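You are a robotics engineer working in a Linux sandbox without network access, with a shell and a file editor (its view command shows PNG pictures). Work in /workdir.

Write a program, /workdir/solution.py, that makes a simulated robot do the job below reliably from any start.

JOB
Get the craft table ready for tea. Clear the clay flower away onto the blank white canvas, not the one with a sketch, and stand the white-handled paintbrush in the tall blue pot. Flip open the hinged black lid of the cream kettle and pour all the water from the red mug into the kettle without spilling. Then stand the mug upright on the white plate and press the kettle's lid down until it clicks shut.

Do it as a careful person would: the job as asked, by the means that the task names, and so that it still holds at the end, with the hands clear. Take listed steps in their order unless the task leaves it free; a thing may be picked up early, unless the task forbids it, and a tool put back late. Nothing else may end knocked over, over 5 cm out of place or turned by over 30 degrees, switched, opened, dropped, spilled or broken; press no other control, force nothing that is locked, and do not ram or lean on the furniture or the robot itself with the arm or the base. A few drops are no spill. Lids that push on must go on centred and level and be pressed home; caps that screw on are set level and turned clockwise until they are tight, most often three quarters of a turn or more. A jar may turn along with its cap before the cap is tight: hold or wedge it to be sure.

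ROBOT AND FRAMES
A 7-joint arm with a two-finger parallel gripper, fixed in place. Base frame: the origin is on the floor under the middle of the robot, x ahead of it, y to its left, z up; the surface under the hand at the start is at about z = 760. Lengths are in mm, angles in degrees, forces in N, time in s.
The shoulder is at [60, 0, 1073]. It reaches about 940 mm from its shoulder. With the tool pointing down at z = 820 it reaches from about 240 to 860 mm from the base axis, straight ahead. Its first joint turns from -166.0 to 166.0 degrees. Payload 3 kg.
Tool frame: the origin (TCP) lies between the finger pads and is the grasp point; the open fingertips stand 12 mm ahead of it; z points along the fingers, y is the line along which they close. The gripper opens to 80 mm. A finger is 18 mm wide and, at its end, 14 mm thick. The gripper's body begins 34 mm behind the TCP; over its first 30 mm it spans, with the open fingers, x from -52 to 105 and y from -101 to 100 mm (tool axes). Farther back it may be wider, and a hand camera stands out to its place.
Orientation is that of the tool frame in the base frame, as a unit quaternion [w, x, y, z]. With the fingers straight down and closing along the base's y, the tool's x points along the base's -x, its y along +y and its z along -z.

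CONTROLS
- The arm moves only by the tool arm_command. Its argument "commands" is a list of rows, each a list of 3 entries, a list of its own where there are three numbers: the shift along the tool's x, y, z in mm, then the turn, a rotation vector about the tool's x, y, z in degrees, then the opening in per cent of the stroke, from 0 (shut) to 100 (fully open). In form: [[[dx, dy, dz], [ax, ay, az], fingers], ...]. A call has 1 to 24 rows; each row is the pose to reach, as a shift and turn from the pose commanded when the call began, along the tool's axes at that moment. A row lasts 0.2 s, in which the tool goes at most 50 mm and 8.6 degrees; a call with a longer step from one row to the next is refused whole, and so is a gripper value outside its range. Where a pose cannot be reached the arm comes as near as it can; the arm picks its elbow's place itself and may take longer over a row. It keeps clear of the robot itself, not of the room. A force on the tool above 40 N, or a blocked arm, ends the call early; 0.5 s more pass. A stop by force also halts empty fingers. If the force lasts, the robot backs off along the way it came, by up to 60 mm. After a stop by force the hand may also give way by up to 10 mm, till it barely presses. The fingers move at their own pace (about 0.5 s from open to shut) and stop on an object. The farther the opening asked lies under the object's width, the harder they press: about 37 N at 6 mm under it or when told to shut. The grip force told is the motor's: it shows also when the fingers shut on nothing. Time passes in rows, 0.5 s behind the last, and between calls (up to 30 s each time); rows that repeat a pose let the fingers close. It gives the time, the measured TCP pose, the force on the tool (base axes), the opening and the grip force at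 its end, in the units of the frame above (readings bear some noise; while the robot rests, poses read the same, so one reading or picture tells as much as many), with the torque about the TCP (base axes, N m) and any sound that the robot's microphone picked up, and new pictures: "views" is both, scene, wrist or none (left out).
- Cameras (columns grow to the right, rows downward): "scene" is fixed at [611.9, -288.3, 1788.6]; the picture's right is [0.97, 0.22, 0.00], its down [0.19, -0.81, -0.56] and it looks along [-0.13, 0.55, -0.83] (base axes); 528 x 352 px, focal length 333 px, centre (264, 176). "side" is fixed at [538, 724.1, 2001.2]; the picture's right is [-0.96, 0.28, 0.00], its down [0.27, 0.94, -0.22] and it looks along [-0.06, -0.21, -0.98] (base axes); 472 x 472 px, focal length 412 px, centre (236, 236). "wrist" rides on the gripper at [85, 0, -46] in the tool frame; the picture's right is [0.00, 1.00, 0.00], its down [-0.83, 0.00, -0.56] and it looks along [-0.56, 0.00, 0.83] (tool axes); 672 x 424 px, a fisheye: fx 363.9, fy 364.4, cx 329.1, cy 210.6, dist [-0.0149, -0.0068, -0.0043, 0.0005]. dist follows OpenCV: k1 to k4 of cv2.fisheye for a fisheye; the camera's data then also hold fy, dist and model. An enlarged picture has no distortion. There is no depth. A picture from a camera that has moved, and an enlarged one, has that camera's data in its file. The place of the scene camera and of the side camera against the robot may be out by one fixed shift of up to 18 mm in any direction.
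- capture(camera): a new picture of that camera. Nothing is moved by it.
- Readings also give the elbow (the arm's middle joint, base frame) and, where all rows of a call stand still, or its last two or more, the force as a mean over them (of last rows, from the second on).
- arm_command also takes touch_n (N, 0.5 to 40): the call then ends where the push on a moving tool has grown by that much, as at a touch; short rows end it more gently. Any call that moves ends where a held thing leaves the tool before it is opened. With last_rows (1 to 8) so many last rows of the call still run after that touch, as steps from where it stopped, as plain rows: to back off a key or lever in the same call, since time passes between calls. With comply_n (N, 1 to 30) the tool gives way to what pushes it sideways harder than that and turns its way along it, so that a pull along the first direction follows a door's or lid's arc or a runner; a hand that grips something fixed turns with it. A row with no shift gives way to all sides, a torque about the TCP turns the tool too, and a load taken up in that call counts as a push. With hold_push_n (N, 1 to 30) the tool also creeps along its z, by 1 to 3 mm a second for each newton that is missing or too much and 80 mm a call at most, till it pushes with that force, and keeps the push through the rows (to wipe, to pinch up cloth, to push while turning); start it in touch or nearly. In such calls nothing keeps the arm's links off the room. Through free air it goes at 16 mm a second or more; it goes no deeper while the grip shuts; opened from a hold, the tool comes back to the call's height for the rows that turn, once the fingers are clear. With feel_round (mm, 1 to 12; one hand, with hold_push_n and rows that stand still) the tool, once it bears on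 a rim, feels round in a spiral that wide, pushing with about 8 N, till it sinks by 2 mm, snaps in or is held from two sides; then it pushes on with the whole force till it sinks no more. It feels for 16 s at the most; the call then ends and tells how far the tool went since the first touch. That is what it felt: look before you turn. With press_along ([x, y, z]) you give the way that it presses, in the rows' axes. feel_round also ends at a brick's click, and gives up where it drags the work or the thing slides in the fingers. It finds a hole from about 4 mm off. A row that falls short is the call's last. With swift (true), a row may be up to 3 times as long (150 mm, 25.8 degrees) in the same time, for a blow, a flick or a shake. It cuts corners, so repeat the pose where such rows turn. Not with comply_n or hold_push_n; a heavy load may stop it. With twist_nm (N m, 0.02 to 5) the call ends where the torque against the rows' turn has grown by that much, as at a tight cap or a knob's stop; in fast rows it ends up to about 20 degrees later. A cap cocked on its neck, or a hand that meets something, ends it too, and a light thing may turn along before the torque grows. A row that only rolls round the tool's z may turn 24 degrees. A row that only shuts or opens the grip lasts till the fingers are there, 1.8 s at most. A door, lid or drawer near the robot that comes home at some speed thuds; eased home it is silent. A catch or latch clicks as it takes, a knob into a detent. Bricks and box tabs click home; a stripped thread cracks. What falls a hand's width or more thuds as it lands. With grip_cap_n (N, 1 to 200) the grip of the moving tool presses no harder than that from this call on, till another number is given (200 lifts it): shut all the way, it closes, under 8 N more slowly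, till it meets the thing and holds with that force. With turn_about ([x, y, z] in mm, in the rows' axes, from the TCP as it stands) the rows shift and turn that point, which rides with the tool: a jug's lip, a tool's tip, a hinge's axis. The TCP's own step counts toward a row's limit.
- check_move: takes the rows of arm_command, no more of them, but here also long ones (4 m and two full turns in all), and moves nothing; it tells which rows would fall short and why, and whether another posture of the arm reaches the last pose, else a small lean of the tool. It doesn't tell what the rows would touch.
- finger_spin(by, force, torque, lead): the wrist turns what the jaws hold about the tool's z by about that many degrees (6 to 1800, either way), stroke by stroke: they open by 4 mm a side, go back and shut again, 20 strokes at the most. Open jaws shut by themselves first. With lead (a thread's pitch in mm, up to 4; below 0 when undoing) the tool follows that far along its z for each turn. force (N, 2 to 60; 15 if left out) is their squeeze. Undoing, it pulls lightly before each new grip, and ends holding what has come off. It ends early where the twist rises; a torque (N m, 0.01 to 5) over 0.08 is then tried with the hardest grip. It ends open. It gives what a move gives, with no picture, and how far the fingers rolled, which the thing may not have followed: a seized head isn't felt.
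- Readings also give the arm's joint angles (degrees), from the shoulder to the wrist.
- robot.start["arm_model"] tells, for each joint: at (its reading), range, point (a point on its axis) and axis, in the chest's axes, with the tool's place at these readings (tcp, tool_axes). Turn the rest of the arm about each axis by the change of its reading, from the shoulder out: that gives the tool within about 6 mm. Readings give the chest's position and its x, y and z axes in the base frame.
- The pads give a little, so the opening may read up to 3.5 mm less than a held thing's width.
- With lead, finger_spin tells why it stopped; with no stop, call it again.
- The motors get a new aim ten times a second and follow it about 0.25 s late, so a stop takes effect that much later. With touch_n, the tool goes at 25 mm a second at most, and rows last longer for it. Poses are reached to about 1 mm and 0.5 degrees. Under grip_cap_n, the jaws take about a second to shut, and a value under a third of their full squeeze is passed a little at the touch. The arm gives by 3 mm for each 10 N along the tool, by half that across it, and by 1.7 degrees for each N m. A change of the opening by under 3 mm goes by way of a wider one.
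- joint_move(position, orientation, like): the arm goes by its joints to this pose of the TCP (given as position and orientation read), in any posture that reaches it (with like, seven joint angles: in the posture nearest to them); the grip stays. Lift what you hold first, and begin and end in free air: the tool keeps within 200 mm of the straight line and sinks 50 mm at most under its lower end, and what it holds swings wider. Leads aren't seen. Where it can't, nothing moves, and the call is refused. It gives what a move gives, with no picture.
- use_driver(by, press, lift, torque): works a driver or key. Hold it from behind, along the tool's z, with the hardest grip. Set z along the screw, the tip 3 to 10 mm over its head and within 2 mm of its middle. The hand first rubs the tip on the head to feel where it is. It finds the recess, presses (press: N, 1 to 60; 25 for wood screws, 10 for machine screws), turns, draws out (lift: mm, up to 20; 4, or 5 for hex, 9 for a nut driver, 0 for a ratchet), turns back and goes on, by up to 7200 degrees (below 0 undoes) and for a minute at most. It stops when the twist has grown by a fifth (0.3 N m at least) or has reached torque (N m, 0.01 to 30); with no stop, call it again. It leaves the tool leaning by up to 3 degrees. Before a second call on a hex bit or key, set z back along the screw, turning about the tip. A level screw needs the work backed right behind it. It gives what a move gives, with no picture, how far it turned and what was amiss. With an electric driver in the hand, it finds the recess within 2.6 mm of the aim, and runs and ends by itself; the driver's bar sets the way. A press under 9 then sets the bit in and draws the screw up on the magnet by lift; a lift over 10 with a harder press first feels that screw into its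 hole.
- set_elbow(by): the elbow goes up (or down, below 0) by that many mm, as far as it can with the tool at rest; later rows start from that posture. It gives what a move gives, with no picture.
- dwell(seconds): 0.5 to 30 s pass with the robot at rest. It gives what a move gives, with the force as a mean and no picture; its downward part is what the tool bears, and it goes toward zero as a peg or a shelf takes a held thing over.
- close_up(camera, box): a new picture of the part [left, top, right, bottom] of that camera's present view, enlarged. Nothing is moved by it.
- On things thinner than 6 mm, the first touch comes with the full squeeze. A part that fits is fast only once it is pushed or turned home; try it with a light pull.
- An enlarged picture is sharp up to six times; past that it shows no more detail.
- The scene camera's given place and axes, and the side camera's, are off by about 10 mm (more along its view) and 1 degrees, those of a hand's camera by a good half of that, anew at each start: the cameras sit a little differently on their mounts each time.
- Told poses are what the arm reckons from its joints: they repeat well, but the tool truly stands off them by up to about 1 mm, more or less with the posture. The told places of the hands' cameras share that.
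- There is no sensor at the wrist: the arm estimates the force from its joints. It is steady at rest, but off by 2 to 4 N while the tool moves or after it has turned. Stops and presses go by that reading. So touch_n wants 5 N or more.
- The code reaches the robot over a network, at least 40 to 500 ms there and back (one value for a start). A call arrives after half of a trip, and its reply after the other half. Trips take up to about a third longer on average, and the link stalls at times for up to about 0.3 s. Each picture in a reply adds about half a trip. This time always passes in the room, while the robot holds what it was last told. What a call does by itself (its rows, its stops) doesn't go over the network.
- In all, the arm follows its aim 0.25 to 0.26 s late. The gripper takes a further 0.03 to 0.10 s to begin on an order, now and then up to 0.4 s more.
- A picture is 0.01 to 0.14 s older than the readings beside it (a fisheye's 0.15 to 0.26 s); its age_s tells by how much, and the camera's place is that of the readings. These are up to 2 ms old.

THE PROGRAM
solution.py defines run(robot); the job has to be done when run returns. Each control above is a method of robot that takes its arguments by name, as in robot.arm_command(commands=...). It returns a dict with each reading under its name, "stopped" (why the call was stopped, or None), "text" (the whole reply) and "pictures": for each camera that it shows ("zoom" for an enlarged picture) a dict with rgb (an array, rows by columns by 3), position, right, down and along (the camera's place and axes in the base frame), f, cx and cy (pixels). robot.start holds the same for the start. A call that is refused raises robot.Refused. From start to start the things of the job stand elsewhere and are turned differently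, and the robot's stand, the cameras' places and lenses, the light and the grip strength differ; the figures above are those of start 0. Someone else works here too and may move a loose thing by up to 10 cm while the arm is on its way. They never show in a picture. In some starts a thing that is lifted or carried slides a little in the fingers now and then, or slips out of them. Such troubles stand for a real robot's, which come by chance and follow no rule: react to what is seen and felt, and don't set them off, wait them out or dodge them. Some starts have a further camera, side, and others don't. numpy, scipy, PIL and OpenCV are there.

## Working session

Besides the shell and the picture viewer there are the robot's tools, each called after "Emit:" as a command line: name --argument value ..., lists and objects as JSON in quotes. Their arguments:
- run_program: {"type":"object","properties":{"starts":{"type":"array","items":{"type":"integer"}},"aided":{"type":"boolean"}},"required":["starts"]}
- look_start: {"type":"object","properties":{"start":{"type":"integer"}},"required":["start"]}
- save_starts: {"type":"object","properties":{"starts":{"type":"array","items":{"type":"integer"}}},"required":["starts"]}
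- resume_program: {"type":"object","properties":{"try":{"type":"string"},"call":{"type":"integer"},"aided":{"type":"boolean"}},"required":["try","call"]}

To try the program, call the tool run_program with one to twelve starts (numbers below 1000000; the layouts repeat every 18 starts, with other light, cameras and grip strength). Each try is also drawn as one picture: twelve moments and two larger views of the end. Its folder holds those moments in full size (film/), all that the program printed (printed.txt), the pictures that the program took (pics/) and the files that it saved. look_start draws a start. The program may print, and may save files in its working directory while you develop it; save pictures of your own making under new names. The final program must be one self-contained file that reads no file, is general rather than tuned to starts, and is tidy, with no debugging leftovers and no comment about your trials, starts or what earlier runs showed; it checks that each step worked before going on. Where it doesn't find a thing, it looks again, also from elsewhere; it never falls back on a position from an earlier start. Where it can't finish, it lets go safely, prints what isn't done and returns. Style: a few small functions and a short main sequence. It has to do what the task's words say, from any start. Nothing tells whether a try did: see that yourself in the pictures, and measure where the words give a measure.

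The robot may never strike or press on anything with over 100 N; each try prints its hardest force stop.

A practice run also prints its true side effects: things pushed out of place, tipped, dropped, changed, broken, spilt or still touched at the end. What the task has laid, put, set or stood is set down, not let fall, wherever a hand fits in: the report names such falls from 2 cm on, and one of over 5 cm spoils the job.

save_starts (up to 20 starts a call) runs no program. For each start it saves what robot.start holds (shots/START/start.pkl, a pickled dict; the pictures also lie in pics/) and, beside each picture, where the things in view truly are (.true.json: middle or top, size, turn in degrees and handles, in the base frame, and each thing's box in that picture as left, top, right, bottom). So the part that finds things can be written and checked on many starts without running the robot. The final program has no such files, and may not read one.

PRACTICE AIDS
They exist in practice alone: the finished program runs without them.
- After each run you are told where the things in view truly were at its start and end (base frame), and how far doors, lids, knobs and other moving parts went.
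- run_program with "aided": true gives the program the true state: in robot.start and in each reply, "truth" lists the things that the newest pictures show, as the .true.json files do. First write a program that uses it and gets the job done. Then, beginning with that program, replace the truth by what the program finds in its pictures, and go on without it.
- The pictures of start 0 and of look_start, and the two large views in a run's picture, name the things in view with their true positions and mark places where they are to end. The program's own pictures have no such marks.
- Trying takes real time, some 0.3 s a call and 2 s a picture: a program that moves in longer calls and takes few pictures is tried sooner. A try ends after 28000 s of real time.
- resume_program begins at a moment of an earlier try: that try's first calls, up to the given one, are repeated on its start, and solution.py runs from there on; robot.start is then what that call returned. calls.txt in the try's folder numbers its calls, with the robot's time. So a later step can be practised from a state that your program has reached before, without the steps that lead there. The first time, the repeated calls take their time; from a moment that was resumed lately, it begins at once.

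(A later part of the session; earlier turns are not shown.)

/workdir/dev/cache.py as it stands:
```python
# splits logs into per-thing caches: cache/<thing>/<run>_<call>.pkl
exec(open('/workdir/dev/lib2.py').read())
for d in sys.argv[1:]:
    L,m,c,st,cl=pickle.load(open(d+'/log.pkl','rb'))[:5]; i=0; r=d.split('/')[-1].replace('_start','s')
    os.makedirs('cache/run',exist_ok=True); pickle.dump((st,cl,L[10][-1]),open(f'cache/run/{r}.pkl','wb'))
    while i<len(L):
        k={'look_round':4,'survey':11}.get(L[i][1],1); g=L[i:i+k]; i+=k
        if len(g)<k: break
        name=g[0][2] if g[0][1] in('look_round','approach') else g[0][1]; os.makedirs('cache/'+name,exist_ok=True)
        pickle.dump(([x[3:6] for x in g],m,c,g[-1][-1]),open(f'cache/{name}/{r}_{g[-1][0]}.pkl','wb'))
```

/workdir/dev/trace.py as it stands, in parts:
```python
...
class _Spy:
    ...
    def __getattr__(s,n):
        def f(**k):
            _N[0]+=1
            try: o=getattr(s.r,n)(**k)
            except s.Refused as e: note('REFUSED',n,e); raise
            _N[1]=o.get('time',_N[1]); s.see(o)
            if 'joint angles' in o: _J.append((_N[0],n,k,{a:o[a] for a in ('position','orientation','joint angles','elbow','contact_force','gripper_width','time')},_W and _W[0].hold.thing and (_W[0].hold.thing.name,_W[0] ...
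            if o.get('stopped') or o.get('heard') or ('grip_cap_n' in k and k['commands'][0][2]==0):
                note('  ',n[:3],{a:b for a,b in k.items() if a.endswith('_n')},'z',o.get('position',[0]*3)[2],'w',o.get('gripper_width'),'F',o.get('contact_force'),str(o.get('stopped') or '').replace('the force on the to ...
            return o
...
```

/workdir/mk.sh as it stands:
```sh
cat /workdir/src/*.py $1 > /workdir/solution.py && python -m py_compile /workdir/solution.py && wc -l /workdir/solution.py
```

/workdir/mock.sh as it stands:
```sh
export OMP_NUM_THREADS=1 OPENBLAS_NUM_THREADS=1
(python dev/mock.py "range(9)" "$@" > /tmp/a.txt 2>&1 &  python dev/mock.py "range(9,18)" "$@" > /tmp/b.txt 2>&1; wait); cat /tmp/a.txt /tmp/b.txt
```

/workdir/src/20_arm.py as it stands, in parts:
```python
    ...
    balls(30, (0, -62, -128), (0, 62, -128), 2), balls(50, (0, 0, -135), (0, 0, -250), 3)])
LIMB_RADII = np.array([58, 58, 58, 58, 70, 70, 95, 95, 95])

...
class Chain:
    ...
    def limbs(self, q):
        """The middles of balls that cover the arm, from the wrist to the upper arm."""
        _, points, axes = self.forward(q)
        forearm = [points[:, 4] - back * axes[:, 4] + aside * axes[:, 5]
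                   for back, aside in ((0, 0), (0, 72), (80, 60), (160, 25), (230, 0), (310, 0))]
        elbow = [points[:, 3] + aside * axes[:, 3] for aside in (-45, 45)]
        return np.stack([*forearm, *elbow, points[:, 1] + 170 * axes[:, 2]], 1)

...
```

```bash
cd /workdir && sed -i 's/70, 70, 95, 95, 95\])/70, 70, 95, 95])/; s/return np.stack(\[\*forearm, \*elbow, points\[:, 1\] + 170 \* axes\[:, 2\]\], 1)/return np.stack(forearm + elbow, 1)/; s/cover the arm, from the wrist to the upper arm/cover the arm from the wrist to the elbow/' src/20_arm.py && sed -i 's/cat \/tmp\/a.txt \/tmp\/b.txt/cat \/tmp\/a.txt \/tmp\/b.txt | uniq | sed "s\/Setback while trying to\/S\/" | cut -c1-260 | head -40/' mock.sh && sh mock.sh 3 pour_water
```

```text
0 pick:flo c4+5 g11 t-6 l10 z786 | pour:ket c4+0 g34 t91 l-88 z1119
1 pick:flo c4+5 g11 t-14 l10 z786 | pour:ket c4+0 g25 t81 l-96 z1119 | put_:pla c2+91 g-16 t45 l22 z853
2 pick:flo c0+5 g11 t-78 l10 z786 | pour:ket c4+1 g18 t-33 l-96 z1119 | put_:pla c2+28 g-2 t25 l22 z853
3 pick:flo c0+4 g12 t51 l5 z786 | stan:pot c2+18 g5 t-65 l74 z892 | pour:ket c4+0 g25 t124 l-96 z1119
4 pick:flo c4+4 g12 t170 l5 z786 | stan:pot c2+99 g-9 t-56 l76 z897 | pour:ket c4+13 g15 t138 l-96 z1119
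5 pick:flo c4+5 g11 t-10 l10 z786 | pour:ket c4+0 g26 t90 l-96 z1119
6 pick:flo c4+4 g12 t-14 l5 z786 | stan:pot c1+19 g5 t-32 l52 z939 | pour:ket c4+0 g25 t81 l-96 z1119 | put_:pla c1+19 g1 t49 l22 z853
7 pick:flo c4+5 g11 t-3 l10 z786 | stan:pot c1+57 g-1 t-54 l60 z928 | pour:ket c4+10 g25 t-100 l-96 z1119
8 pick:flo c4+5 g11 t-6 l10 z786 | stan:pot c1+17 g5 t-22 l74 z892 | pour:ket c4+3 g13 t154 l-88 z1119 | put_:pla c2+94 g-17 t-12 l30 z853
9 pick:flo c0+4 g12 t56 l5 z786 | pour:ket c4+0 g26 t108 l-96 z1119
10 pick:flo c4+4 g12 t177 l0 z786 | stan:pot c1+271 g-27 t-11 l74 z906 | pour:ket c4+24 g13 t5 l-96 z1119
11 pick:flo c4+6 g10 t-18 l15 z786 | stan:pot c1+56 g-3 t-45 l78 z899 | pour:ket c4+18 g4 t-59 l-88 z1119 | put_:pla c0+683 g-46 t5 l30 z853
12 pick:flo c0+4 g12 t51 l5 z786 | pour:ket c4+1 g28 t13 l-88 z1119
S pour the water from the red mug into the kettle: the kettle is out of reach
S set down what is still in the hand: the mug is out of reach
Not done: pour the water from the red mug into the kettle; stand the mug on the white plate; press the kettle's lid shut
13 pick:flo c0+4 g12 t54 l5 z786 | pour:ket c4+429 g13 t-156 l-96 z1119 | pour:ket c4+429 g13 t-156 l-96 z1119 | pour:ket c4+429 g13 t-156 l-96 z1119 | pour:ket c4+429 g13 t-156 l-96 z1119 | pour:ket c4+429 g13 t-156 l-96 z1119 | put_:mug c0+147 g34 t-122 l22 
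14 pick:flo c0+4 g12 t54 l5 z786 | pour:ket c4+0 g23 t82 l-96 z1119
15 pick:flo c0+4 g12 t53 l5 z786 | pour:ket c4+15 g5 t145 l-96 z1119
16 pick:flo c4+4 g12 t-6 l5 z786 | pour:ket c4+0 g25 t-92 l-96 z1119
17 pick:flo c4+6 g11 t-11 l10 z786 | stan:pot c1+62 g-3 t-55 l70 z914 | pour:ket c4+9 g17 t-133 l-96 z1119
```

```bash
cd /workdir && sh mk.sh dev/trace.py
```

```text
1276 /workdir/solution.py
```

Emit:
run_program --starts '[9,12,13,14,15,20,21,22,24,26,28,29]' --aided true

```text
start 9: the program crashed; ended at 671 s after 344 calls; force stops 0; side effects: none; picture: runs/011_start9/film.png
truly, at the start (base frame, mm): clay flower middle [750.0, 331.0, 789.0], turned 180.0 degrees; blank canvas middle [710.0, 1.0, 768.0], turned 147.0 degrees; flat paintbrush middle [617.0, 247.0, 772.0], turned 133.0 degrees; brush pot top [948.0, 11.0, 764.0], turned -6.0 degrees; kettle lid middle [378.0, 370.0, 959.0], turned to -0.0 degrees (shut 0.0, open 82.0); mug middle [504.0, 95.0, 807.0], turned -79.0 degrees; kettle middle [374.0, 398.0, 858.0], turned 99.0 degrees; side plate middle [412.0, 729.0, 770.0], turned 73.0 degrees
truly, at the end (base frame, mm): clay flower middle [687.0, 0.0, 794.0], turned -180.0 degrees; blank canvas middle [710.0, 1.0, 768.0], turned 147.0 degrees; flat paintbrush middle [966.0, -1.0, 845.0], turned -22.0 degrees; brush pot top [948.0, 11.0, 764.0], turned -6.0 degrees; kettle lid middle [379.0, 367.0, 959.0], turned to -0.0 degrees (shut 0.0, open 82.0); mug middle [411.0, 714.0, 814.0], turned -77.0 degrees; kettle middle [376.0, 395.0, 858.0], turned 97.0 degrees; side plate middle [412.0, 729.0, 770.0], turned 73.0 degrees
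truly, parts that move: kettle lid turns from 0 (shut) to 82 (open) degrees: -0 at the start, -0 to 81.9 on the way, -0 at the end; kettle switch turns from 0 (shut) to 14 (open) degrees: -0 at the start, -0 to -0 on the way, 0 at the end; silver bottle flip lid turns from 0 (shut) to 150 (open) degrees: -0 at the start, -0 to -0 on the way, -0 at the end; dryer switch turns from -10 (shut) to 10 (open) degrees: -10 at the start, -10 to -10 on the way, -10 at the end; dryer heat dial turns from -50 (shut) to 50 (open) degrees: -50 at the start, -50 to -50 on the way, -50 at the end; stone taupe bottle flip lid turns from 0 (shut) to 150 (open) degrees: -0 at the start, -0 to -0 on the way, -0 at the end; ivory bottle flip lid turns from 0 (shut) to 150 (open) degrees: -0 at the start, -0 to -0 on the way, -0 at the end; right table drawer slides from 0 (shut) to 330 (open) mm: 0 at the start, 0 to 0 on the way, 0 at the end
Traceback (most recent call last):
  File "solution.py", line 1276, in run
    w=_W[0]; _pk.dump((_LOG,w.mount,w.cast,{k:v for k,v in robot.start.items() if k!='pictures'},{t.name:t.clutter for t in w.things}),open('log.pkl','wb')); _pk.dump(_J,open('joints.pkl','wb'))
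                                                                                                                                                              ~~~~~~~~^^^^^^^^^^^^^^^^^^^^^^^^^^^^
_pickle.PicklingError: Can't pickle <class '<run_path>.Workplace'>: import of module '<run_path>' failed

start 12: the program crashed; ended at 735 s after 389 calls; force stops 0; side effects: none; picture: runs/011_start12/film.png
truly, at the start (base frame, mm): clay flower middle [700.0, 381.0, 789.0], turned 180.0 degrees; blank canvas middle [600.0, 29.0, 768.0], turned -90.0 degrees; flat paintbrush middle [536.0, 457.0, 772.0], turned 99.0 degrees; brush pot top [972.0, 76.0, 764.0], turned 7.0 degrees; kettle lid middle [313.0, 411.0, 959.0], turned to -0.0 degrees (shut 0.0, open 82.0); mug middle [399.0, 166.0, 807.0], turned -18.0 degrees; kettle middle [341.0, 417.0, 858.0], turned 13.0 degrees; side plate middle [436.0, 716.0, 770.0], turned -79.0 degrees
truly, at the end (base frame, mm): clay flower middle [578.0, 27.0, 794.0], turned 179.0 degrees; blank canvas middle [600.0, 29.0, 768.0], turned -90.0 degrees; flat paintbrush middle [956.0, 90.0, 845.0], turned 143.0 degrees; brush pot top [972.0, 76.0, 764.0], turned 7.0 degrees; kettle lid middle [311.0, 412.0, 959.0], turned to -0.0 degrees (shut 0.0, open 82.0); mug middle [442.0, 706.0, 814.0], turned -43.0 degrees; kettle middle [338.0, 417.0, 858.0], turned 11.0 degrees; side plate middle [436.0, 716.0, 770.0], turned -79.0 degrees
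truly, parts that move: kettle lid turns from 0 (shut) to 82 (open) degrees: -0 at the start, -0 to 81.8 on the way, -0 at the end; kettle switch turns from 0 (shut) to 14 (open) degrees: -0 at the start, -0 to -0 on the way, 0 at the end; silver bottle flip lid turns from 0 (shut) to 150 (open) degrees: -0 at the start, -0 to -0 on the way, -0 at the end; dryer switch turns from -10 (shut) to 10 (open) degrees: -10 at the start, -10 to -10 on the way, -10 at the end; dryer heat dial turns from -50 (shut) to 50 (open) degrees: -50 at the start, -50 to -50 on the way, -50 at the end; ivory bottle flip lid turns from 0 (shut) to 150 (open) degrees: -0 at the start, -0 to -0 on the way, -0 at the end; stone taupe bottle flip lid turns from 0 (shut) to 150 (open) degrees: -0 at the start, -0 to -0 on the way, -0 at the end; raw sienna bottle flip lid turns from 0 (shut) to 150 (open) degrees: 0 at the start, 0 to 0 on the way, 0 at the end
Setback while trying to lay the clay flower on the blank canvas: stopped in row 5: the held thing left the tool; the commanded pose is now the measured one
Traceback (most recent call last):
  File "solution.py", line 1276, in run
    w=_W[0]; _pk.dump((_LOG,w.mount,w.cast,{k:v for k,v in robot.start.items() if k!='pictures'},{t.name:t.clutter for t in w.things}),open('log.pkl','wb')); _pk.dump(_J,open('joints.pkl','wb'))
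                                                                                                                                                              ~~~~~~~~^^^^^^^^^^^^^^^^^^^^^^^^^^^^
_pickle.PicklingError: Can't pickle <class '<run_path>.Workplace'>: import of module '<run_path>' failed

start 13: the program crashed; ended at 815 s after 595 calls; force stops 0; side effects: mug is still touched; picture: runs/011_start13/film.png
truly, at the start (base frame, mm): clay flower middle [699.0, 331.0, 789.0], turned -180.0 degrees; blank canvas middle [607.0, -2.0, 768.0], turned -102.0 degrees; flat paintbrush middle [584.0, 257.0, 772.0], turned -7.0 degrees; brush pot top [942.0, 60.0, 764.0], turned 148.0 degrees; kettle lid middle [377.0, 426.0, 959.0], turned to -0.0 degrees (shut 0.0, open 82.0); mug middle [304.0, 164.0, 807.0], turned 100.0 degrees; kettle middle [405.0, 421.0, 858.0], turned -9.0 degrees; side plate middle [317.0, 821.0, 770.0], turned 92.0 degrees
truly, at the end (base frame, mm): clay flower middle [582.0, -6.0, 794.0], turned -179.0 degrees; blank canvas middle [607.0, -2.0, 768.0], turned -102.0 degrees; flat paintbrush middle [928.0, 76.0, 845.0], turned 137.0 degrees; kettle lid middle [427.0, 419.0, 1016.0], turned to 82.0 degrees (shut 0.0, open 82.0); mug middle [284.0, 256.0, 970.0], turned 103.0 degrees; kettle middle [405.0, 421.0, 858.0], turned -9.0 degrees; side plate middle [317.0, 821.0, 770.0], turned 92.0 degrees; kettle switch middle [415.0, 322.0, 782.0], turned to 0.0 degrees (shut 0.0, open 14.0); red paint dish middle [450.0, -80.0, 773.0], turned 180.0 degrees; clay heart middle [644.0, 434.0, 774.0], turned 180.0 degrees
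truly, parts that move: kettle lid turns from 0 (shut) to 82 (open) degrees: -0 at the start, -0 to 82 on the way, 82 at the end; kettle switch turns from 0 (shut) to 14 (open) degrees: -0 at the start, -0 to -0 on the way, 0 at the end; silver bottle flip lid turns from 0 (shut) to 150 (open) degrees: -0 at the start, -0 to -0 on the way, -0 at the end; dryer switch turns from -10 (shut) to 10 (open) degrees: -10 at the start, -10 to -10 on the way, -10 at the end; ivory bottle flip lid turns from 0 (shut) to 150 (open) degrees: -0 at the start, -0 to -0 on the way, -0 at the end; dryer heat dial turns from -50 (shut) to 50 (open) degrees: -50 at the start, -50 to -50 on the way, -50 at the end; stone taupe bottle flip lid turns from 0 (shut) to 150 (open) degrees: -0 at the start, -0 to -0 on the way, -0 at the end; raw sienna bottle flip lid turns from 0 (shut) to 150 (open) degrees: 0 at the start, 0 to 0 on the way, 0 at the end
Setback while trying to lay the clay flower on the blank canvas: the flower was not seen on the canvas
Setback while trying to lay the clay flower on the blank canvas: the flower is nowhere to be seen
Setback while trying to pour the water from the red mug into the kettle: the kettle is out of reach
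Setback while trying to pour the water from the red mug into the kettle: the kettle is out of reach
Setback while trying to pour the water from the red mug into the kettle: the kettle is out of reach
Setback while trying to pour the water from the red mug into the kettle: the kettle is out of reach
Setback while trying to pour the water from the red mug into the kettle: the kettle is out of reach
Setback while trying to set down what is still in the hand: the mug is out of reach
Setback while trying to set down what is still in the hand: the mug is out of reach
Setback while trying to set down what is still in the hand: the mug is out of reach
Setback while trying to set down what is still in the hand: the mug is out of reach
Setback while trying to set down what is still in the hand: the mug is out of reach
Not done: pour the water from the red mug into the kettle; stand the mug on the white plate; press the kettle's lid shut
Traceback (most recent call last):
  File "solution.py", line 1276, in run
    w=_W[0]; _pk.dump((_LOG,w.mount,w.cast,{k:v for k,v in robot.start.items() if k!='pictures'},{t.name:t.clutter for t in w.things}),open('log.pkl','wb')); _pk.dump(_J,open('joints.pkl','wb'))
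                                                                                                                                                              ~~~~~~~~^^^^^^^^^^^^^^^^^^^^^^^^^^^^
_pickle.PicklingError: Can't pickle <class '<run_path>.Workplace'>: import of module '<run_path>' failed

start 14: the program crashed; ended at 641 s after 393 calls; force stops 0; side effects: none; picture: runs/011_start14/film.png
truly, at the start (base frame, mm): clay flower middle [700.0, 331.0, 789.0], turned 180.0 degrees; blank canvas middle [660.0, 2.0, 768.0], turned -25.0 degrees; flat paintbrush middle [566.0, 269.0, 772.0], turned -141.0 degrees; brush pot top [931.0, 38.0, 764.0], turned 97.0 degrees; kettle lid middle [326.0, 363.0, 959.0], turned to -0.0 degrees (shut 0.0, open 82.0); mug middle [458.0, 110.0, 807.0], turned 114.0 degrees; kettle middle [327.0, 391.0, 858.0], turned 88.0 degrees; side plate middle [338.0, 775.0, 770.0], turned 47.0 degrees
truly, at the end (base frame, mm): clay flower middle [634.0, -1.0, 794.0], turned -179.0 degrees; blank canvas middle [660.0, 2.0, 768.0], turned -25.0 degrees; flat paintbrush middle [918.0, 54.0, 845.0], turned 131.0 degrees; brush pot top [931.0, 38.0, 764.0], turned 97.0 degrees; kettle lid middle [328.0, 359.0, 959.0], turned to -0.0 degrees (shut 0.0, open 82.0); mug middle [327.0, 789.0, 814.0], turned 138.0 degrees; kettle middle [327.0, 387.0, 858.0], turned 93.0 degrees; side plate middle [338.0, 775.0, 770.0], turned 47.0 degrees
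truly, parts that move: kettle lid turns from 0 (shut) to 82 (open) degrees: -0 at the start, -0 to 82 on the way, -0 at the end; kettle switch turns from 0 (shut) to 14 (open) degrees: -0 at the start, -0 to -0 on the way, 0 at the end; silver bottle flip lid turns from 0 (shut) to 150 (open) degrees: -0 at the start, -0 to -0 on the way, -0 at the end; dryer switch turns from -10 (shut) to 10 (open) degrees: -10 at the start, -10 to -10 on the way, -10 at the end; ivory bottle flip lid turns from 0 (shut) to 150 (open) degrees: -0 at the start, -0 to -0 on the way, -0 at the end; dryer heat dial turns from -50 (shut) to 50 (open) degrees: -50 at the start, -50 to -50 on the way, -50 at the end; stone taupe bottle flip lid turns from 0 (shut) to 150 (open) degrees: -0 at the start, -0 to -0 on the way, -0 at the end; slate grey bottle flip lid turns from 0 (shut) to 150 (open) degrees: 0 at the start, 0 to 0 on the way, 0 at the end
Setback while trying to pour the water from the red mug into the kettle: stopped in row 1: the held thing left the tool; the commanded pose is now the measured one
Traceback (most recent call last):
  File "solution.py", line 1276, in run
    w=_W[0]; _pk.dump((_LOG,w.mount,w.cast,{k:v for k,v in robot.start.items() if k!='pictures'},{t.name:t.clutter for t in w.things}),open('log.pkl','wb')); _pk.dump(_J,open('joints.pkl','wb'))
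                                                                                                                                                              ~~~~~~~~^^^^^^^^^^^^^^^^^^^^^^^^^^^^
_pickle.PicklingError: Can't pickle <class '<run_path>.Workplace'>: import of module '<run_path>' failed

start 15: the program crashed; ended at 1130 s after 761 calls; force stops 0; side effects: none; picture: runs/011_start15/film.png
truly, at the start (base frame, mm): clay flower middle [749.0, 381.0, 789.0], turned -180.0 degrees; blank canvas middle [654.0, 52.0, 768.0], turned 104.0 degrees; flat paintbrush middle [645.0, 345.0, 772.0], turned 108.0 degrees; brush pot top [962.0, 35.0, 764.0], turned 164.0 degrees; kettle lid middle [380.0, 437.0, 959.0], turned to -0.0 degrees (shut 0.0, open 82.0); mug middle [465.0, 113.0, 807.0], turned -63.0 degrees; kettle middle [352.0, 443.0, 858.0], turned 169.0 degrees; side plate middle [349.0, 790.0, 770.0], turned 133.0 degrees
truly, at the end (base frame, mm): clay flower middle [634.0, 56.0, 794.0], turned 179.0 degrees; blank canvas middle [654.0, 52.0, 768.0], turned 104.0 degrees; flat paintbrush middle [1059.0, -2.0, 778.0], turned 129.0 degrees; brush pot top [962.0, 35.0, 764.0], turned 164.0 degrees; kettle lid middle [380.0, 437.0, 959.0], turned to -0.0 degrees (shut 0.0, open 82.0); mug middle [465.0, 113.0, 807.0], turned -63.0 degrees; kettle middle [352.0, 443.0, 858.0], turned 169.0 degrees; side plate middle [349.0, 790.0, 770.0], turned 133.0 degrees; silver bottle flip lid middle [821.0, 370.0, 872.0], turned to -0.0 degrees (shut 0.0, open 150.0); paint cap middle [821.0, 370.0, 861.0], turned 180.0 degrees; ivory bottle flip lid middle [897.0, 362.0, 872.0], turned to -0.0 degrees (shut 0.0, open 150.0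); paint cap middle [898.0, 362.0, 861.0], turned 180.0 degrees; silver paint bottle middle [821.0, 370.0, 819.0], turned 180.0 degrees; stone taupe bottle flip lid middle [888.0, 448.0, 872.0], turned to -0.0 degrees (shut 0.0, open 150.0); paint cap middle [888.0, 448.0, 861.0], turned 180.0 degrees; ivory paint bottle middle [898.0, 362.0, 819.0], turned 180.0 degrees
truly, parts that move: kettle lid turns from 0 (shut) to 82 (open) degrees: -0 at the start, -0 to -0 on the way, -0 at the end; kettle switch turns from 0 (shut) to 14 (open) degrees: -0 at the start, -0 to -0 on the way, -0 at the end; dryer switch turns from -10 (shut) to 10 (open) degrees: -10 at the start, -10 to -10 on the way, -10 at the end; silver bottle flip lid turns from 0 (shut) to 150 (open) degrees: -0 at the start, -0 to -0 on the way, -0 at the end; dryer heat dial turns from -50 (shut) to 50 (open) degrees: -50 at the start, -50 to -50 on the way, -50 at the end; ivory bottle flip lid turns from 0 (shut) to 150 (open) degrees: -0 at the start, -0 to -0 on the way, -0 at the end; stone taupe bottle flip lid turns from 0 (shut) to 150 (open) degrees: -0 at the start, -0 to -0 on the way, -0 at the end; raw sienna bottle flip lid turns from 0 (shut) to 150 (open) degrees: 0 at the start, 0 to 0 on the way, 0 at the end
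Setback while trying to stand the white-handled paintbrush in the blue pot: the fingers missed the brush
Setback while trying to stand the white-handled paintbrush in the blue pot: the brush was not seen in the pot
Setback while trying to stand the white-handled paintbrush in the blue pot: the brush is nowhere to be seen
Setback while trying to stand the white-handled paintbrush in the blue pot: the brush is nowhere to be seen
Setback while trying to stand the white-handled paintbrush in the blue pot: the brush is nowhere to be seen
Not done: stand the white-handled paintbrush in the blue pot; flip the kettle's lid open; pour the water from the red mug into the kettle; stand the mug on the white plate; press the kettle's lid shut
Traceback (most recent call last):
  File "solution.py", line 1276, in run
    w=_W[0]; _pk.dump((_LOG,w.mount,w.cast,{k:v for k,v in robot.start.items() if k!='pictures'},{t.name:t.clutter for t in w.things}),open('log.pkl','wb')); _pk.dump(_J,open('joints.pkl','wb'))
                                                                                                                                                              ~~~~~~~~^^^^^^^^^^^^^^^^^^^^^^^^^^^^
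_pickle.PicklingError: Can't pickle <class '<run_path>.Workplace'>: import of module '<run_path>' failed

start 20: the program crashed; ended at 588 s after 390 calls; force stops 0; side effects: none; picture: runs/011_start20/film.png
truly, at the start (base frame, mm): clay flower middle [749.0, 381.0, 789.0], turned -180.0 degrees; blank canvas middle [725.0, 30.0, 768.0], turned -102.0 degrees; flat paintbrush middle [611.0, 362.0, 772.0], turned 51.0 degrees; brush pot top [890.0, 74.0, 764.0], turned 48.0 degrees; kettle lid middle [393.0, 418.0, 959.0], turned to -0.0 degrees (shut 0.0, open 82.0); mug middle [480.0, 183.0, 807.0], turned -106.0 degrees; kettle middle [393.0, 446.0, 858.0], turned 93.0 degrees; side plate middle [474.0, 725.0, 770.0], turned -63.0 degrees
truly, at the end (base frame, mm): clay flower middle [701.0, 26.0, 794.0], turned -179.0 degrees; blank canvas middle [725.0, 30.0, 768.0], turned -102.0 degrees; flat paintbrush middle [909.0, 82.0, 845.0], turned 25.0 degrees; brush pot top [890.0, 74.0, 764.0], turned 48.0 degrees; kettle lid middle [393.0, 416.0, 959.0], turned to -0.0 degrees (shut 0.0, open 82.0); mug middle [461.0, 695.0, 814.0], turned -102.0 degrees; kettle middle [394.0, 444.0, 858.0], turned 90.0 degrees; side plate middle [474.0, 725.0, 770.0], turned -63.0 degrees
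truly, parts that move: kettle lid turns from 0 (shut) to 82 (open) degrees: -0 at the start, -0 to 82 on the way, -0 at the end; kettle switch turns from 0 (shut) to 14 (open) degrees: -0 at the start, -0 to -0 on the way, 0 at the end; silver bottle flip lid turns from 0 (shut) to 150 (open) degrees: -0 at the start, -0 to -0 on the way, -0 at the end; dryer switch turns from -10 (shut) to 10 (open) degrees: -10 at the start, -10 to -10 on the way, -10 at the end; dryer heat dial turns from -50 (shut) to 50 (open) degrees: -50 at the start, -50 to -50 on the way, -50 at the end; ivory bottle flip lid turns from 0 (shut) to 150 (open) degrees: -0 at the start, -0 to -0 on the way, -0 at the end; stone taupe bottle flip lid turns from 0 (shut) to 150 (open) degrees: -0 at the start, -0 to -0 on the way, -0 at the end; slate grey bottle flip lid turns from 0 (shut) to 150 (open) degrees: 0 at the start, 0 to 0 on the way, 0 at the end
Setback while trying to pour the water from the red mug into the kettle: stopped in row 1: the held thing left the tool; the commanded pose is now the measured one
Traceback (most recent call last):
  File "solution.py", line 1276, in run
    w=_W[0]; _pk.dump((_LOG,w.mount,w.cast,{k:v for k,v in robot.start.items() if k!='pictures'},{t.name:t.clutter for t in w.things}),open('log.pkl','wb')); _pk.dump(_J,open('joints.pkl','wb'))
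                                                                                                                                                              ~~~~~~~~^^^^^^^^^^^^^^^^^^^^^^^^^^^^
_pickle.PicklingError: Can't pickle <class '<run_path>.Workplace'>: import of module '<run_path>' failed

start 21: the program crashed; ended at 765 s after 420 calls; force stops 1, the hardest at 40 N; side effects: none; picture: runs/011_start21/film.png
truly, at the start (base frame, mm): clay flower middle [699.0, 381.0, 789.0], turned -180.0 degrees; blank canvas middle [613.0, 62.0, 768.0], turned -87.0 degrees; flat paintbrush middle [607.0, 307.0, 772.0], turned 95.0 degrees; brush pot top [901.0, 86.0, 764.0], turned 74.0 degrees; kettle lid middle [423.0, 409.0, 959.0], turned to -0.0 degrees (shut 0.0, open 82.0); mug middle [343.0, 59.0, 807.0], turned -113.0 degrees; kettle middle [403.0, 390.0, 858.0], turned -136.0 degrees; side plate middle [424.0, 736.0, 770.0], turned -151.0 degrees
truly, at the end (base frame, mm): clay flower middle [593.0, 59.0, 794.0], turned 179.0 degrees; blank canvas middle [613.0, 62.0, 768.0], turned -86.0 degrees; flat paintbrush middle [913.0, 69.0, 845.0], turned -53.0 degrees; brush pot top [901.0, 86.0, 764.0], turned 74.0 degrees; kettle lid middle [423.0, 403.0, 959.0], turned to -0.0 degrees (shut 0.0, open 82.0); mug middle [436.0, 729.0, 814.0], turned -42.0 degrees; kettle middle [405.0, 382.0, 858.0], turned -131.0 degrees; side plate middle [424.0, 736.0, 770.0], turned -151.0 degrees
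truly, parts that move: kettle lid turns from 0 (shut) to 82 (open) degrees: -0 at the start, -0 to 82 on the way, -0 at the end; kettle switch turns from 0 (shut) to 14 (open) degrees: -0 at the start, -0 to -0 on the way, 0 at the end; silver bottle flip lid turns from 0 (shut) to 150 (open) degrees: -0 at the start, -0 to -0 on the way, -0 at the end; dryer switch turns from -10 (shut) to 10 (open) degrees: -10 at the start, -10 to -10 on the way, -10 at the end; dryer heat dial turns from -50 (shut) to 50 (open) degrees: -50 at the start, -50 to -50 on the way, -50 at the end; ivory bottle flip lid turns from 0 (shut) to 150 (open) degrees: -0 at the start, -0 to -0 on the way, -0 at the end; stone taupe bottle flip lid turns from 0 (shut) to 150 (open) degrees: -0 at the start, -0 to -0 on the way, -0 at the end; slate grey bottle flip lid turns from 0 (shut) to 150 (open) degrees: 0 at the start, 0 to 0 on the way, 0 at the end
Setback while trying to lay the clay flower on the blank canvas: stopped in row 5: the held thing left the tool; the commanded pose is now the measured one
Setback while trying to pour the water from the red mug into the kettle: the mug turned in the fingers and was not tipped far enough
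Setback while trying to pour the water from the red mug into the kettle: stopped in row 15: the force on the tool passed its limit at 40 N (the readings are from after the stop); the commanded pose is now the measured one
Traceback (most recent call last):
  File "solution.py", line 1276, in run
    w=_W[0]; _pk.dump((_LOG,w.mount,w.cast,{k:v for k,v in robot.start.items() if k!='pictures'},{t.name:t.clutter for t in w.things}),open('log.pkl','wb')); _pk.dump(_J,open('joints.pkl','wb'))
                                                                                                                                                              ~~~~~~~~^^^^^^^^^^^^^^^^^^^^^^^^^^^^
_pickle.PicklingError: Can't pickle <class '<run_path>.Workplace'>: import of module '<run_path>' failed

start 22: the program crashed; ended at 861 s after 503 calls; force stops 0; side effects: none; picture: runs/011_start22/film.png
truly, at the start (base frame, mm): clay flower middle [699.0, 331.0, 789.0], turned -180.0 degrees; blank canvas middle [676.0, -15.0, 768.0], turned 166.0 degrees; flat paintbrush middle [532.0, 286.0, 772.0], turned -96.0 degrees; brush pot top [958.0, 5.0, 764.0], turned 98.0 degrees; kettle lid middle [329.0, 359.0, 959.0], turned to -0.0 degrees (shut 0.0, open 82.0); mug middle [359.0, 107.0, 807.0], turned -161.0 degrees; kettle middle [337.0, 332.0, 858.0], turned -71.0 degrees; side plate middle [407.0, 656.0, 770.0], turned -165.0 degrees
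truly, at the end (base frame, mm): clay flower middle [651.0, -15.0, 794.0], turned -179.0 degrees; blank canvas middle [676.0, -15.0, 768.0], turned 166.0 degrees; flat paintbrush middle [946.0, 22.0, 845.0], turned 129.0 degrees; brush pot top [958.0, 5.0, 764.0], turned 98.0 degrees; kettle lid middle [328.0, 359.0, 959.0], turned to -0.0 degrees (shut 0.0, open 82.0); mug middle [393.0, 647.0, 814.0], turned -139.0 degrees; kettle middle [337.0, 333.0, 858.0], turned -70.0 degrees; side plate middle [407.0, 656.0, 770.0], turned -165.0 degrees
truly, parts that move: kettle lid turns from 0 (shut) to 82 (open) degrees: -0 at the start, -0 to 82 on the way, -0 at the end; silver bottle flip lid turns from 0 (shut) to 150 (open) degrees: -0 at the start, -0 to -0 on the way, -0 at the end; dryer switch turns from -10 (shut) to 10 (open) degrees: -10 at the start, -10 to -10 on the way, -10 at the end; ivory bottle flip lid turns from 0 (shut) to 150 (open) degrees: -0 at the start, -0 to -0 on the way, -0 at the end; dryer heat dial turns from -50 (shut) to 50 (open) degrees: -50 at the start, -50 to -50 on the way, -50 at the end; stone taupe bottle flip lid turns from 0 (shut) to 150 (open) degrees: -0 at the start, -0 to -0 on the way, -0 at the end; raw sienna bottle flip lid turns from 0 (shut) to 150 (open) degrees: 0 at the start, 0 to 0 on the way, 0 at the end; kettle switch turns from 0 (shut) to 14 (open) degrees: -0 at the start, -0 to -0 on the way, 0 at the end
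Setback while trying to lay the clay flower on the blank canvas: the flower was not seen on the canvas
Traceback (most recent call last):
  File "solution.py", line 1276, in run
    w=_W[0]; _pk.dump((_LOG,w.mount,w.cast,{k:v for k,v in robot.start.items() if k!='pictures'},{t.name:t.clutter for t in w.things}),open('log.pkl','wb')); _pk.dump(_J,open('joints.pkl','wb'))
                                                                                                                                                              ~~~~~~~~^^^^^^^^^^^^^^^^^^^^^^^^^^^^
_pickle.PicklingError: Can't pickle <class '<run_path>.Workplace'>: import of module '<run_path>' failed

start 24: the program crashed; ended at 451 s after 277 calls; force stops 0; side effects: mug is still touched; picture: runs/011_start24/film.png
truly, at the start (base frame, mm): clay flower middle [700.0, 381.0, 789.0], turned 180.0 degrees; blank canvas middle [670.0, 34.0, 768.0], turned 73.0 degrees; flat paintbrush middle [583.0, 305.0, 772.0], turned -1.0 degrees; brush pot top [924.0, 96.0, 764.0], turned 149.0 degrees; kettle lid middle [364.0, 449.0, 959.0], turned to -0.0 degrees (shut 0.0, open 82.0); mug middle [329.0, 66.0, 807.0], turned 172.0 degrees; kettle middle [336.0, 450.0, 858.0], turned 180.0 degrees; side plate middle [316.0, 755.0, 770.0], turned 14.0 degrees
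truly, at the end (base frame, mm): clay flower middle [647.0, 31.0, 794.0], turned 180.0 degrees; blank canvas middle [670.0, 34.0, 768.0], turned 73.0 degrees; flat paintbrush middle [932.0, 76.0, 845.0], turned -69.0 degrees; brush pot top [924.0, 96.0, 764.0], turned 149.0 degrees; kettle lid middle [314.0, 450.0, 1016.0], turned to 82.0 degrees (shut 0.0, open 82.0); mug middle [331.0, 180.0, 956.0], turned 174.0 degrees; kettle middle [336.0, 450.0, 858.0], turned 179.0 degrees; side plate middle [316.0, 755.0, 770.0], turned 14.0 degrees; red paint dish middle [450.0, -30.0, 773.0], turned 180.0 degrees; blue paint dish middle [450.0, -115.0, 773.0], turned 180.0 degrees; fine paintbrush middle [330.0, -133.0, 764.0], turned -89.0 degrees; wide paintbrush middle [370.0, -133.0, 764.0], turned -89.0 degrees; yellow paint dish middle [450.0, -200.0, 773.0], turned 180.0 degrees; kettle switch middle [313.0, 547.0, 782.0], turned to 0.0 degrees (shut 0.0, open 14.0)
truly, parts that move: kettle lid turns from 0 (shut) to 82 (open) degrees: -0 at the start, -0 to 82 on the way, 82 at the end; kettle switch turns from 0 (shut) to 14 (open) degrees: -0 at the start, -0 to -0 on the way, 0 at the end; silver bottle flip lid turns from 0 (shut) to 150 (open) degrees: -0 at the start, -0 to -0 on the way, -0 at the end; dryer switch turns from -10 (shut) to 10 (open) degrees: -10 at the start, -10 to -10 on the way, -10 at the end; dryer heat dial turns from -50 (shut) to 50 (open) degrees: -50 at the start, -50 to -50 on the way, -50 at the end; ivory bottle flip lid turns from 0 (shut) to 150 (open) degrees: -0 at the start, -0 to -0 on the way, -0 at the end; stone taupe bottle flip lid turns from 0 (shut) to 150 (open) degrees: -0 at the start, -0 to -0 on the way, -0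 at the end; slate grey bottle flip lid turns from 0 (shut) to 150 (open) degrees: 0 at the start, 0 to 0 on the way, 0 at the end
Setback while trying to pour the water from the red mug into the kettle: the kettle is out of reach
Setback while trying to pour the water from the red mug into the kettle: the kettle is out of reach
Setback while trying to pour the water from the red mug into the kettle: the kettle is out of reach
Setback while trying to pour the water from the red mug into the kettle: the kettle is out of reach
Setback while trying to pour the water from the red mug into the kettle: the kettle is out of reach
Setback while trying to set down what is still in the hand: the mug is out of reach
Setback while trying to set down what is still in the hand: the mug is out of reach
Setback while trying to set down what is still in the hand: the mug is out of reach
Setback while trying to set down what is still in the hand: the mug is out of reach
Setback while trying to set down what is still in the hand: the mug is out of reach
Not done: pour the water from the red mug into the kettle; stand the mug on the white plate; press the kettle's lid shut
Traceback (most recent call last):
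  File "solution.py", line 1276, in run
    w=_W[0]; _pk.dump((_LOG,w.mount,w.cast,{k:v for k,v in robot.start.items() if k!='pictures'},{t.name:t.clutter for t in w.things}),open('log.pkl','wb')); _pk.dump(_J,open('joints.pkl','wb'))
                                                                                                                                                              ~~~~~~~~^^^^^^^^^^^^^^^^^^^^^^^^^^^^
_pickle.PicklingError: Can't pickle <class '<run_path>.Workplace'>: import of module '<run_path>' failed

start 26: the program crashed; ended at 573 s after 358 calls; force stops 0; side effects: none; picture: runs/011_start26/film.png
truly, at the start (base frame, mm): clay flower middle [749.0, 281.0, 789.0], turned -180.0 degrees; blank canvas middle [724.0, -56.0, 768.0], turned 110.0 degrees; flat paintbrush middle [612.0, 431.0, 772.0], turned 58.0 degrees; brush pot top [938.0, 25.0, 764.0], turned 83.0 degrees; kettle lid middle [406.0, 386.0, 959.0], turned to -0.0 degrees (shut 0.0, open 82.0); mug middle [308.0, 155.0, 807.0], turned -66.0 degrees; kettle middle [396.0, 412.0, 858.0], turned 113.0 degrees; side plate middle [472.0, 786.0, 770.0], turned -169.0 degrees
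truly, at the end (base frame, mm): clay flower middle [701.0, -64.0, 794.0], turned -164.0 degrees; blank canvas middle [724.0, -56.0, 768.0], turned 110.0 degrees; flat paintbrush middle [958.0, 19.0, 845.0], turned -21.0 degrees; brush pot top [938.0, 26.0, 764.0], turned 83.0 degrees; kettle lid middle [406.0, 386.0, 959.0], turned to -0.0 degrees (shut 0.0, open 82.0); mug middle [451.0, 776.0, 814.0], turned 177.0 degrees; kettle middle [396.0, 412.0, 858.0], turned 112.0 degrees; side plate middle [472.0, 786.0, 770.0], turned -169.0 degrees
truly, parts that move: kettle lid turns from 0 (shut) to 82 (open) degrees: -0 at the start, -0 to 82 on the way, -0 at the end; kettle switch turns from 0 (shut) to 14 (open) degrees: -0 at the start, -0 to -0 on the way, 0 at the end; silver bottle flip lid turns from 0 (shut) to 150 (open) degrees: -0 at the start, -0 to -0 on the way, -0 at the end; ivory bottle flip lid turns from 0 (shut) to 150 (open) degrees: -0 at the start, -0 to -0 on the way, -0 at the end; dryer switch turns from -10 (shut) to 10 (open) degrees: -10 at the start, -10 to -10 on the way, -10 at the end; dryer heat dial turns from -50 (shut) to 50 (open) degrees: -50 at the start, -50 to -50 on the way, -50 at the end; stone taupe bottle flip lid turns from 0 (shut) to 150 (open) degrees: -0 at the start, -0 to -0 on the way, -0 at the end; raw sienna bottle flip lid turns from 0 (shut) to 150 (open) degrees: 0 at the start, 0 to 0 on the way, 0 at the end
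Traceback (most recent call last):
  File "solution.py", line 1276, in run
    w=_W[0]; _pk.dump((_LOG,w.mount,w.cast,{k:v for k,v in robot.start.items() if k!='pictures'},{t.name:t.clutter for t in w.things}),open('log.pkl','wb')); _pk.dump(_J,open('joints.pkl','wb'))
                                                                                                                                                              ~~~~~~~~^^^^^^^^^^^^^^^^^^^^^^^^^^^^
_pickle.PicklingError: Can't pickle <class '<run_path>.Workplace'>: import of module '<run_path>' failed

start 28: the program crashed; ended at 944 s after 803 calls; force stops 0; side effects: none; picture: runs/011_start28/film.png
truly, at the start (base frame, mm): clay flower middle [699.0, 231.0, 789.0], turned -180.0 degrees; blank canvas middle [704.0, -94.0, 768.0], turned 7.0 degrees; flat paintbrush middle [569.0, 147.0, 772.0], turned 142.0 degrees; brush pot top [966.0, -21.0, 764.0], turned -172.0 degrees; kettle lid middle [317.0, 185.0, 959.0], turned to -0.0 degrees (shut 0.0, open 82.0); mug middle [462.0, -25.0, 807.0], turned 33.0 degrees; kettle middle [295.0, 203.0, 858.0], turned 141.0 degrees; side plate middle [305.0, 569.0, 770.0], turned 171.0 degrees; dryer switch middle [864.0, -209.0, 993.0], turned to -10.0 degrees (shut -10.0, open 10.0)
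truly, at the end (base frame, mm): clay flower middle [679.0, -101.0, 794.0], turned -179.0 degrees; blank canvas middle [704.0, -94.0, 768.0], turned 7.0 degrees; flat paintbrush middle [569.0, 147.0, 772.0], turned 142.0 degrees; brush pot top [966.0, -21.0, 764.0], turned -172.0 degrees; kettle lid middle [317.0, 185.0, 959.0], turned to -0.0 degrees (shut 0.0, open 82.0); mug middle [462.0, -25.0, 807.0], turned 33.0 degrees; kettle middle [295.0, 203.0, 858.0], turned 141.0 degrees; side plate middle [305.0, 569.0, 770.0], turned 171.0 degrees; silver bottle flip lid middle [771.0, 220.0, 872.0], turned to -0.0 degrees (shut 0.0, open 150.0); paint cap middle [771.0, 220.0, 861.0], turned -180.0 degrees; stone taupe bottle flip lid middle [838.0, 298.0, 872.0], turned to -0.0 degrees (shut 0.0, open 150.0); paint cap middle [838.0, 298.0, 861.0], turned -180.0 degrees; ivory bottle flip lid middle [847.0, 212.0, 872.0], turned to -0.0 degrees (shut 0.0, open 150.0); paint cap middle [848.0, 212.0, 861.0], turned -180.0 degrees; silver paint bottle middle [771.0, 220.0, 819.0], turned -180.0 degrees; clay heart middle [644.0, 334.0, 774.0], turned 180.0 degrees
truly, parts that move: kettle lid turns from 0 (shut) to 82 (open) degrees: -0 at the start, -0 to -0 on the way, -0 at the end; dryer switch turns from -10 (shut) to 10 (open) degrees: -10 at the start, -10 to -10 on the way, -10 at the end; kettle switch turns from 0 (shut) to 14 (open) degrees: -0 at the start, -0 to -0 on the way, -0 at the end; silver bottle flip lid turns from 0 (shut) to 150 (open) degrees: -0 at the start, -0 to -0 on the way, -0 at the end; ivory bottle flip lid turns from 0 (shut) to 150 (open) degrees: -0 at the start, -0 to -0 on the way, -0 at the end; stone taupe bottle flip lid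 turns from 0 (shut) to 150 (open) degrees: -0 at the start, -0 to -0 on the way, -0 at the end; dryer heat dial turns from -50 (shut) to 50 (open) degrees: -50 at the start, -50 to -50 on the way, -50 at the end; snow white bottle flip lid turns from 0 (shut) to 150 (open) degrees: -0 at the start, -0 to -0 on the way, -0 at the end
Setback while trying to lay the clay flower on the blank canvas: the flower was not seen on the canvas
Setback while trying to lay the clay flower on the blank canvas: the flower is nowhere to be seen
Setback while trying to lay the clay flower on the blank canvas: the flower is nowhere to be seen
Setback while trying to lay the clay flower on the blank canvas: the flower is nowhere to be seen
Setback while trying to lay the clay flower on the blank canvas: the flower is nowhere to be seen
Not done: lay the clay flower on the blank canvas; stand the white-handled paintbrush in the blue pot; flip the kettle's lid open; pour the water from the red mug into the kettle; stand the mug on the white plate; press the kettle's lid shut
Traceback (most recent call last):
  File "solution.py", line 1276, in run
    w=_W[0]; _pk.dump((_LOG,w.mount,w.cast,{k:v for k,v in robot.start.items() if k!='pictures'},{t.name:t.clutter for t in w.things}),open('log.pkl','wb')); _pk.dump(_J,open('joints.pkl','wb'))
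                                                                                                                                                              ~~~~~~~~^^^^^^^^^^^^^^^^^^^^^^^^^^^^
_pickle.PicklingError: Can't pickle <class '<run_path>.Workplace'>: import of module '<run_path>' failed

start 29: the program crashed; ended at 1228 s after 975 calls; force stops 0; side effects: none; picture: runs/011_start29/film.png
truly, at the start (base frame, mm): clay flower middle [749.0, 481.0, 789.0], turned -180.0 degrees; blank canvas middle [745.0, 171.0, 768.0], turned 9.0 degrees; flat paintbrush middle [588.0, 393.0, 772.0], turned 76.0 degrees; brush pot top [938.0, 165.0, 764.0], turned 116.0 degrees; kettle lid middle [330.0, 562.0, 959.0], turned to -0.0 degrees (shut 0.0, open 82.0); mug middle [293.0, 241.0, 807.0], turned -83.0 degrees; kettle middle [358.0, 560.0, 858.0], turned -4.0 degrees; side plate middle [432.0, 807.0, 770.0], turned -34.0 degrees; dryer switch middle [914.0, 41.0, 993.0], turned to -10.0 degrees (shut -10.0, open 10.0); dryer heat dial middle [911.0, -132.0, 989.0], turned to -50.0 degrees (shut -50.0, open 50.0)
truly, at the end (base frame, mm): clay flower middle [722.0, 174.0, 794.0], turned -180.0 degrees; blank canvas middle [745.0, 171.0, 768.0], turned 9.0 degrees; flat paintbrush middle [939.0, 164.0, 857.0], turned -40.0 degrees; brush pot top [938.0, 165.0, 764.0], turned 116.0 degrees; kettle lid middle [370.0, 582.0, 1016.0], turned to 81.9 degrees (shut 0.0, open 82.0); mug middle [422.0, 805.0, 814.0], turned -152.0 degrees; kettle middle [351.0, 592.0, 858.0], turned -28.0 degrees; side plate middle [432.0, 807.0, 770.0], turned -34.0 degrees; kettle switch middle [327.0, 495.0, 782.0], turned to 0.0 degrees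 (shut 0.0, open 14.0)
truly, parts that move: kettle lid turns from 0 (shut) to 82 (open) degrees: -0 at the start, -0 to 82 on the way, 81.9 at the end; dryer switch turns from -10 (shut) to 10 (open) degrees: -10 at the start, -10 to -10 on the way, -10 at the end; dryer heat dial turns from -50 (shut) to 50 (open) degrees: -50 at the start, -50 to -50 on the way, -50 at the end; kettle switch turns from 0 (shut) to 14 (open) degrees: -0 at the start, -0 to -0 on the way, 0 at the end; silver bottle flip lid turns from 0 (shut) to 150 (open) degrees: -0 at the start, -0 to -0 on the way, -0 at the end; ivory bottle flip lid turns from 0 (shut) to 150 (open) degrees: -0 at the start, -0 to -0 on the way, -0 at the end; stone taupe bottle flip lid turns from 0 (shut) to 150 (open) degrees: -0 at the start, -0 to -0 on the way, -0 at the end; slate grey bottle flip lid turns from 0 (shut) to 150 (open) degrees: 0 at the start, 0 to 0 on the way, 0 at the end
Setback while trying to stand the mug on the white plate: the mug was not seen on the plate
Setback while trying to stand the mug on the white plate: the plate is nowhere to be seen
Setback while trying to stand the mug on the white plate: the plate is nowhere to be seen
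Setback while trying to stand the mug on the white plate: the plate is nowhere to be seen
Setback while trying to stand the mug on the white plate: the plate is nowhere to be seen
Not done: stand the mug on the white plate; press the kettle's lid shut
Traceback (most recent call last):
  File "solution.py", line 1276, in run
    w=_W[0]; _pk.dump((_LOG,w.mount,w.cast,{k:v for k,v in robot.start.items() if k!='pictures'},{t.name:t.clutter for t in w.things}),open('log.pkl','wb')); _pk.dump(_J,open('joints.pkl','wb'))
                                                                                                                                                              ~~~~~~~~^^^^^^^^^^^^^^^^^^^^^^^^^^^^
_pickle.PicklingError: Can't pickle <class '<run_path>.Workplace'>: import of module '<run_path>' failed
```

```bash
cd /workdir && export OMP_NUM_THREADS=1 OPENBLAS_NUM_THREADS=1 && sed -i 's/,_W and _W\[0\].hold.thing and (/,bool(_W) and _W[0].hold.thing and (/' dev/trace.py && python dev/cache.py runs/011_* && rm runs/010_*/log.pkl; cat > n.sh <<'E'
# n.sh run from to : notes between call numbers
awk -v a=$2 -v b=$3 '{n=substr($1,2)+0} n>=a && n<=b' runs/$(echo $1 | sed s/s/_start/)/notes.txt | grep -v "look_round\|pencil\|match [a-z]* 4 0.0" | sed -E 's/ [0-9]+s\]//; s/^\[//; s/ +/ /g; s/n [0-9]+ [0-9.]+s //; s/stopped in //; s/\.0([],) ])/\1/g; s/, /,/g' | tr -d "'" | cut -c1-130
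E
echo 15; sh n.sh 011s15 130 215; echo 14; grep -B3 -A2 "left the tool" runs/011_start14/notes.txt runs/011_start20/notes.txt runs/011_start12/notes.txt runs/011_start21/notes.txt -h | grep -v "plan\|match"| sed -E 's/ +/ /g' | cut -c1-130
```

```text
15
132 match brush 4 0.430 err(-2.1,-1.3,9|0)
134 plan brush pick_up pref 1.7 effort 0 miss 0 gap 27 twist 78 lean -10 [635. 368. 792.]
139 match brush 1 0.526 err(0.3,-3.7,9|0)
143 arm {grip_cap_n: 200} z 788.6 w 0 F [0.6,0,3.3] 
143 SETBACK the fingers missed the brush
161 match pot 4 0.435 err(0.2,-0.4,0|0)
161 potted False
176 match brush 4 0.487 err(-0.5,1.3,0|0.3)
178 plan brush pick_up pref 1.7 effort 0.1 miss 0 gap 23 twist 78 lean -10 [636. 370. 783.]
183 match brush 1 0.442 err(-2.1,2.9,0|0.3)
187 arm {grip_cap_n: 200} z 781.6 w 6.2 F [-0.5,-0.2,3.6] 
188 INHAND brush [25.5 0.1 14.1] tilt 1 z 821 w 6.2
190 plan pot stand_brush pref 0.8 effort 63.9 miss 0.2 gap -3 twist -45 lean 80 [885. 96. 899.]
193 INHAND brush [16.5 -0.4 30.3] tilt 66 z 952 w 6.5
195 match pot 1 0.314 err(1,0.4,0|0)
197 INHAND brush [ 9.9 -0. 36.3] tilt 140 z 869 w 6.5
197 arm {touch_n: 6} z 884.9 w 6.5 F [0,-0.6,0.3] row 23: touch 
198 TRUTH flat paintbrush [982,20,869] 142 -> [1059,-3,781] 128 tilt 132 
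202 match pot 1 0.287 err(1,0.4,0|0)
202 potted False
202 SETBACK the brush was not seen in the pot
14
[266 420s] arm {'grip_cap_n': 200} z 843.4 w 6.2 F [0.1, 0.9, 1.7] 
[267 421s] INHAND mug [41.9 -7.3 79.9] tilt 0 z 807.0 w 0.0
[268 422s] arm {} z 896.6 w 0.0 F [-0.2, 1.7, 0.2] stopped in row 1: the held thing left the tool 
--
[263 377s] arm {'grip_cap_n': 200} z 843.5 w 5.9 F [2.2, 1.0, -0.1] 
[264 378s] INHAND mug [ 48.6 -14.9 73.5] tilt 8 z 810.0 w 0.0
[265 379s] arm {} z 897.2 w 0.0 F [-0.1, 1.4, -0.5] stopped in row 1: the held thing left the tool 
--
[103 179s] arm {'touch_n': 6} z 785.8 w 80.0 F [0.0, 0.0, 1.2] stopped in row 14: touch 
[105 182s] arm {'grip_cap_n': 25} z 786.9 w 73.4 F [1.3, 0.5, -0.3] 
[106 184s] INHAND flower [ 9.3 -1.4 46.4] tilt 0 z 789.0 w 25.5
[106 184s] arm {} z 836.3 w 25.5 F [-0.9, -0.1, -0.3] stopped in row 5: the held thing left the tool 
--
[103 161s] arm {'grip_cap_n': 25} z 787.0 w 73.3 F [0.5, 1.7, -1.9] 
[104 164s] INHAND flower [ 8.8 -3.3 51. ] tilt 0 z 789.0 w 0.0
[104 164s] arm {} z 840.8 w 0.0 F [1.0, 0.8, -2.1] stopped in row 5: the held thing left the tool 
```

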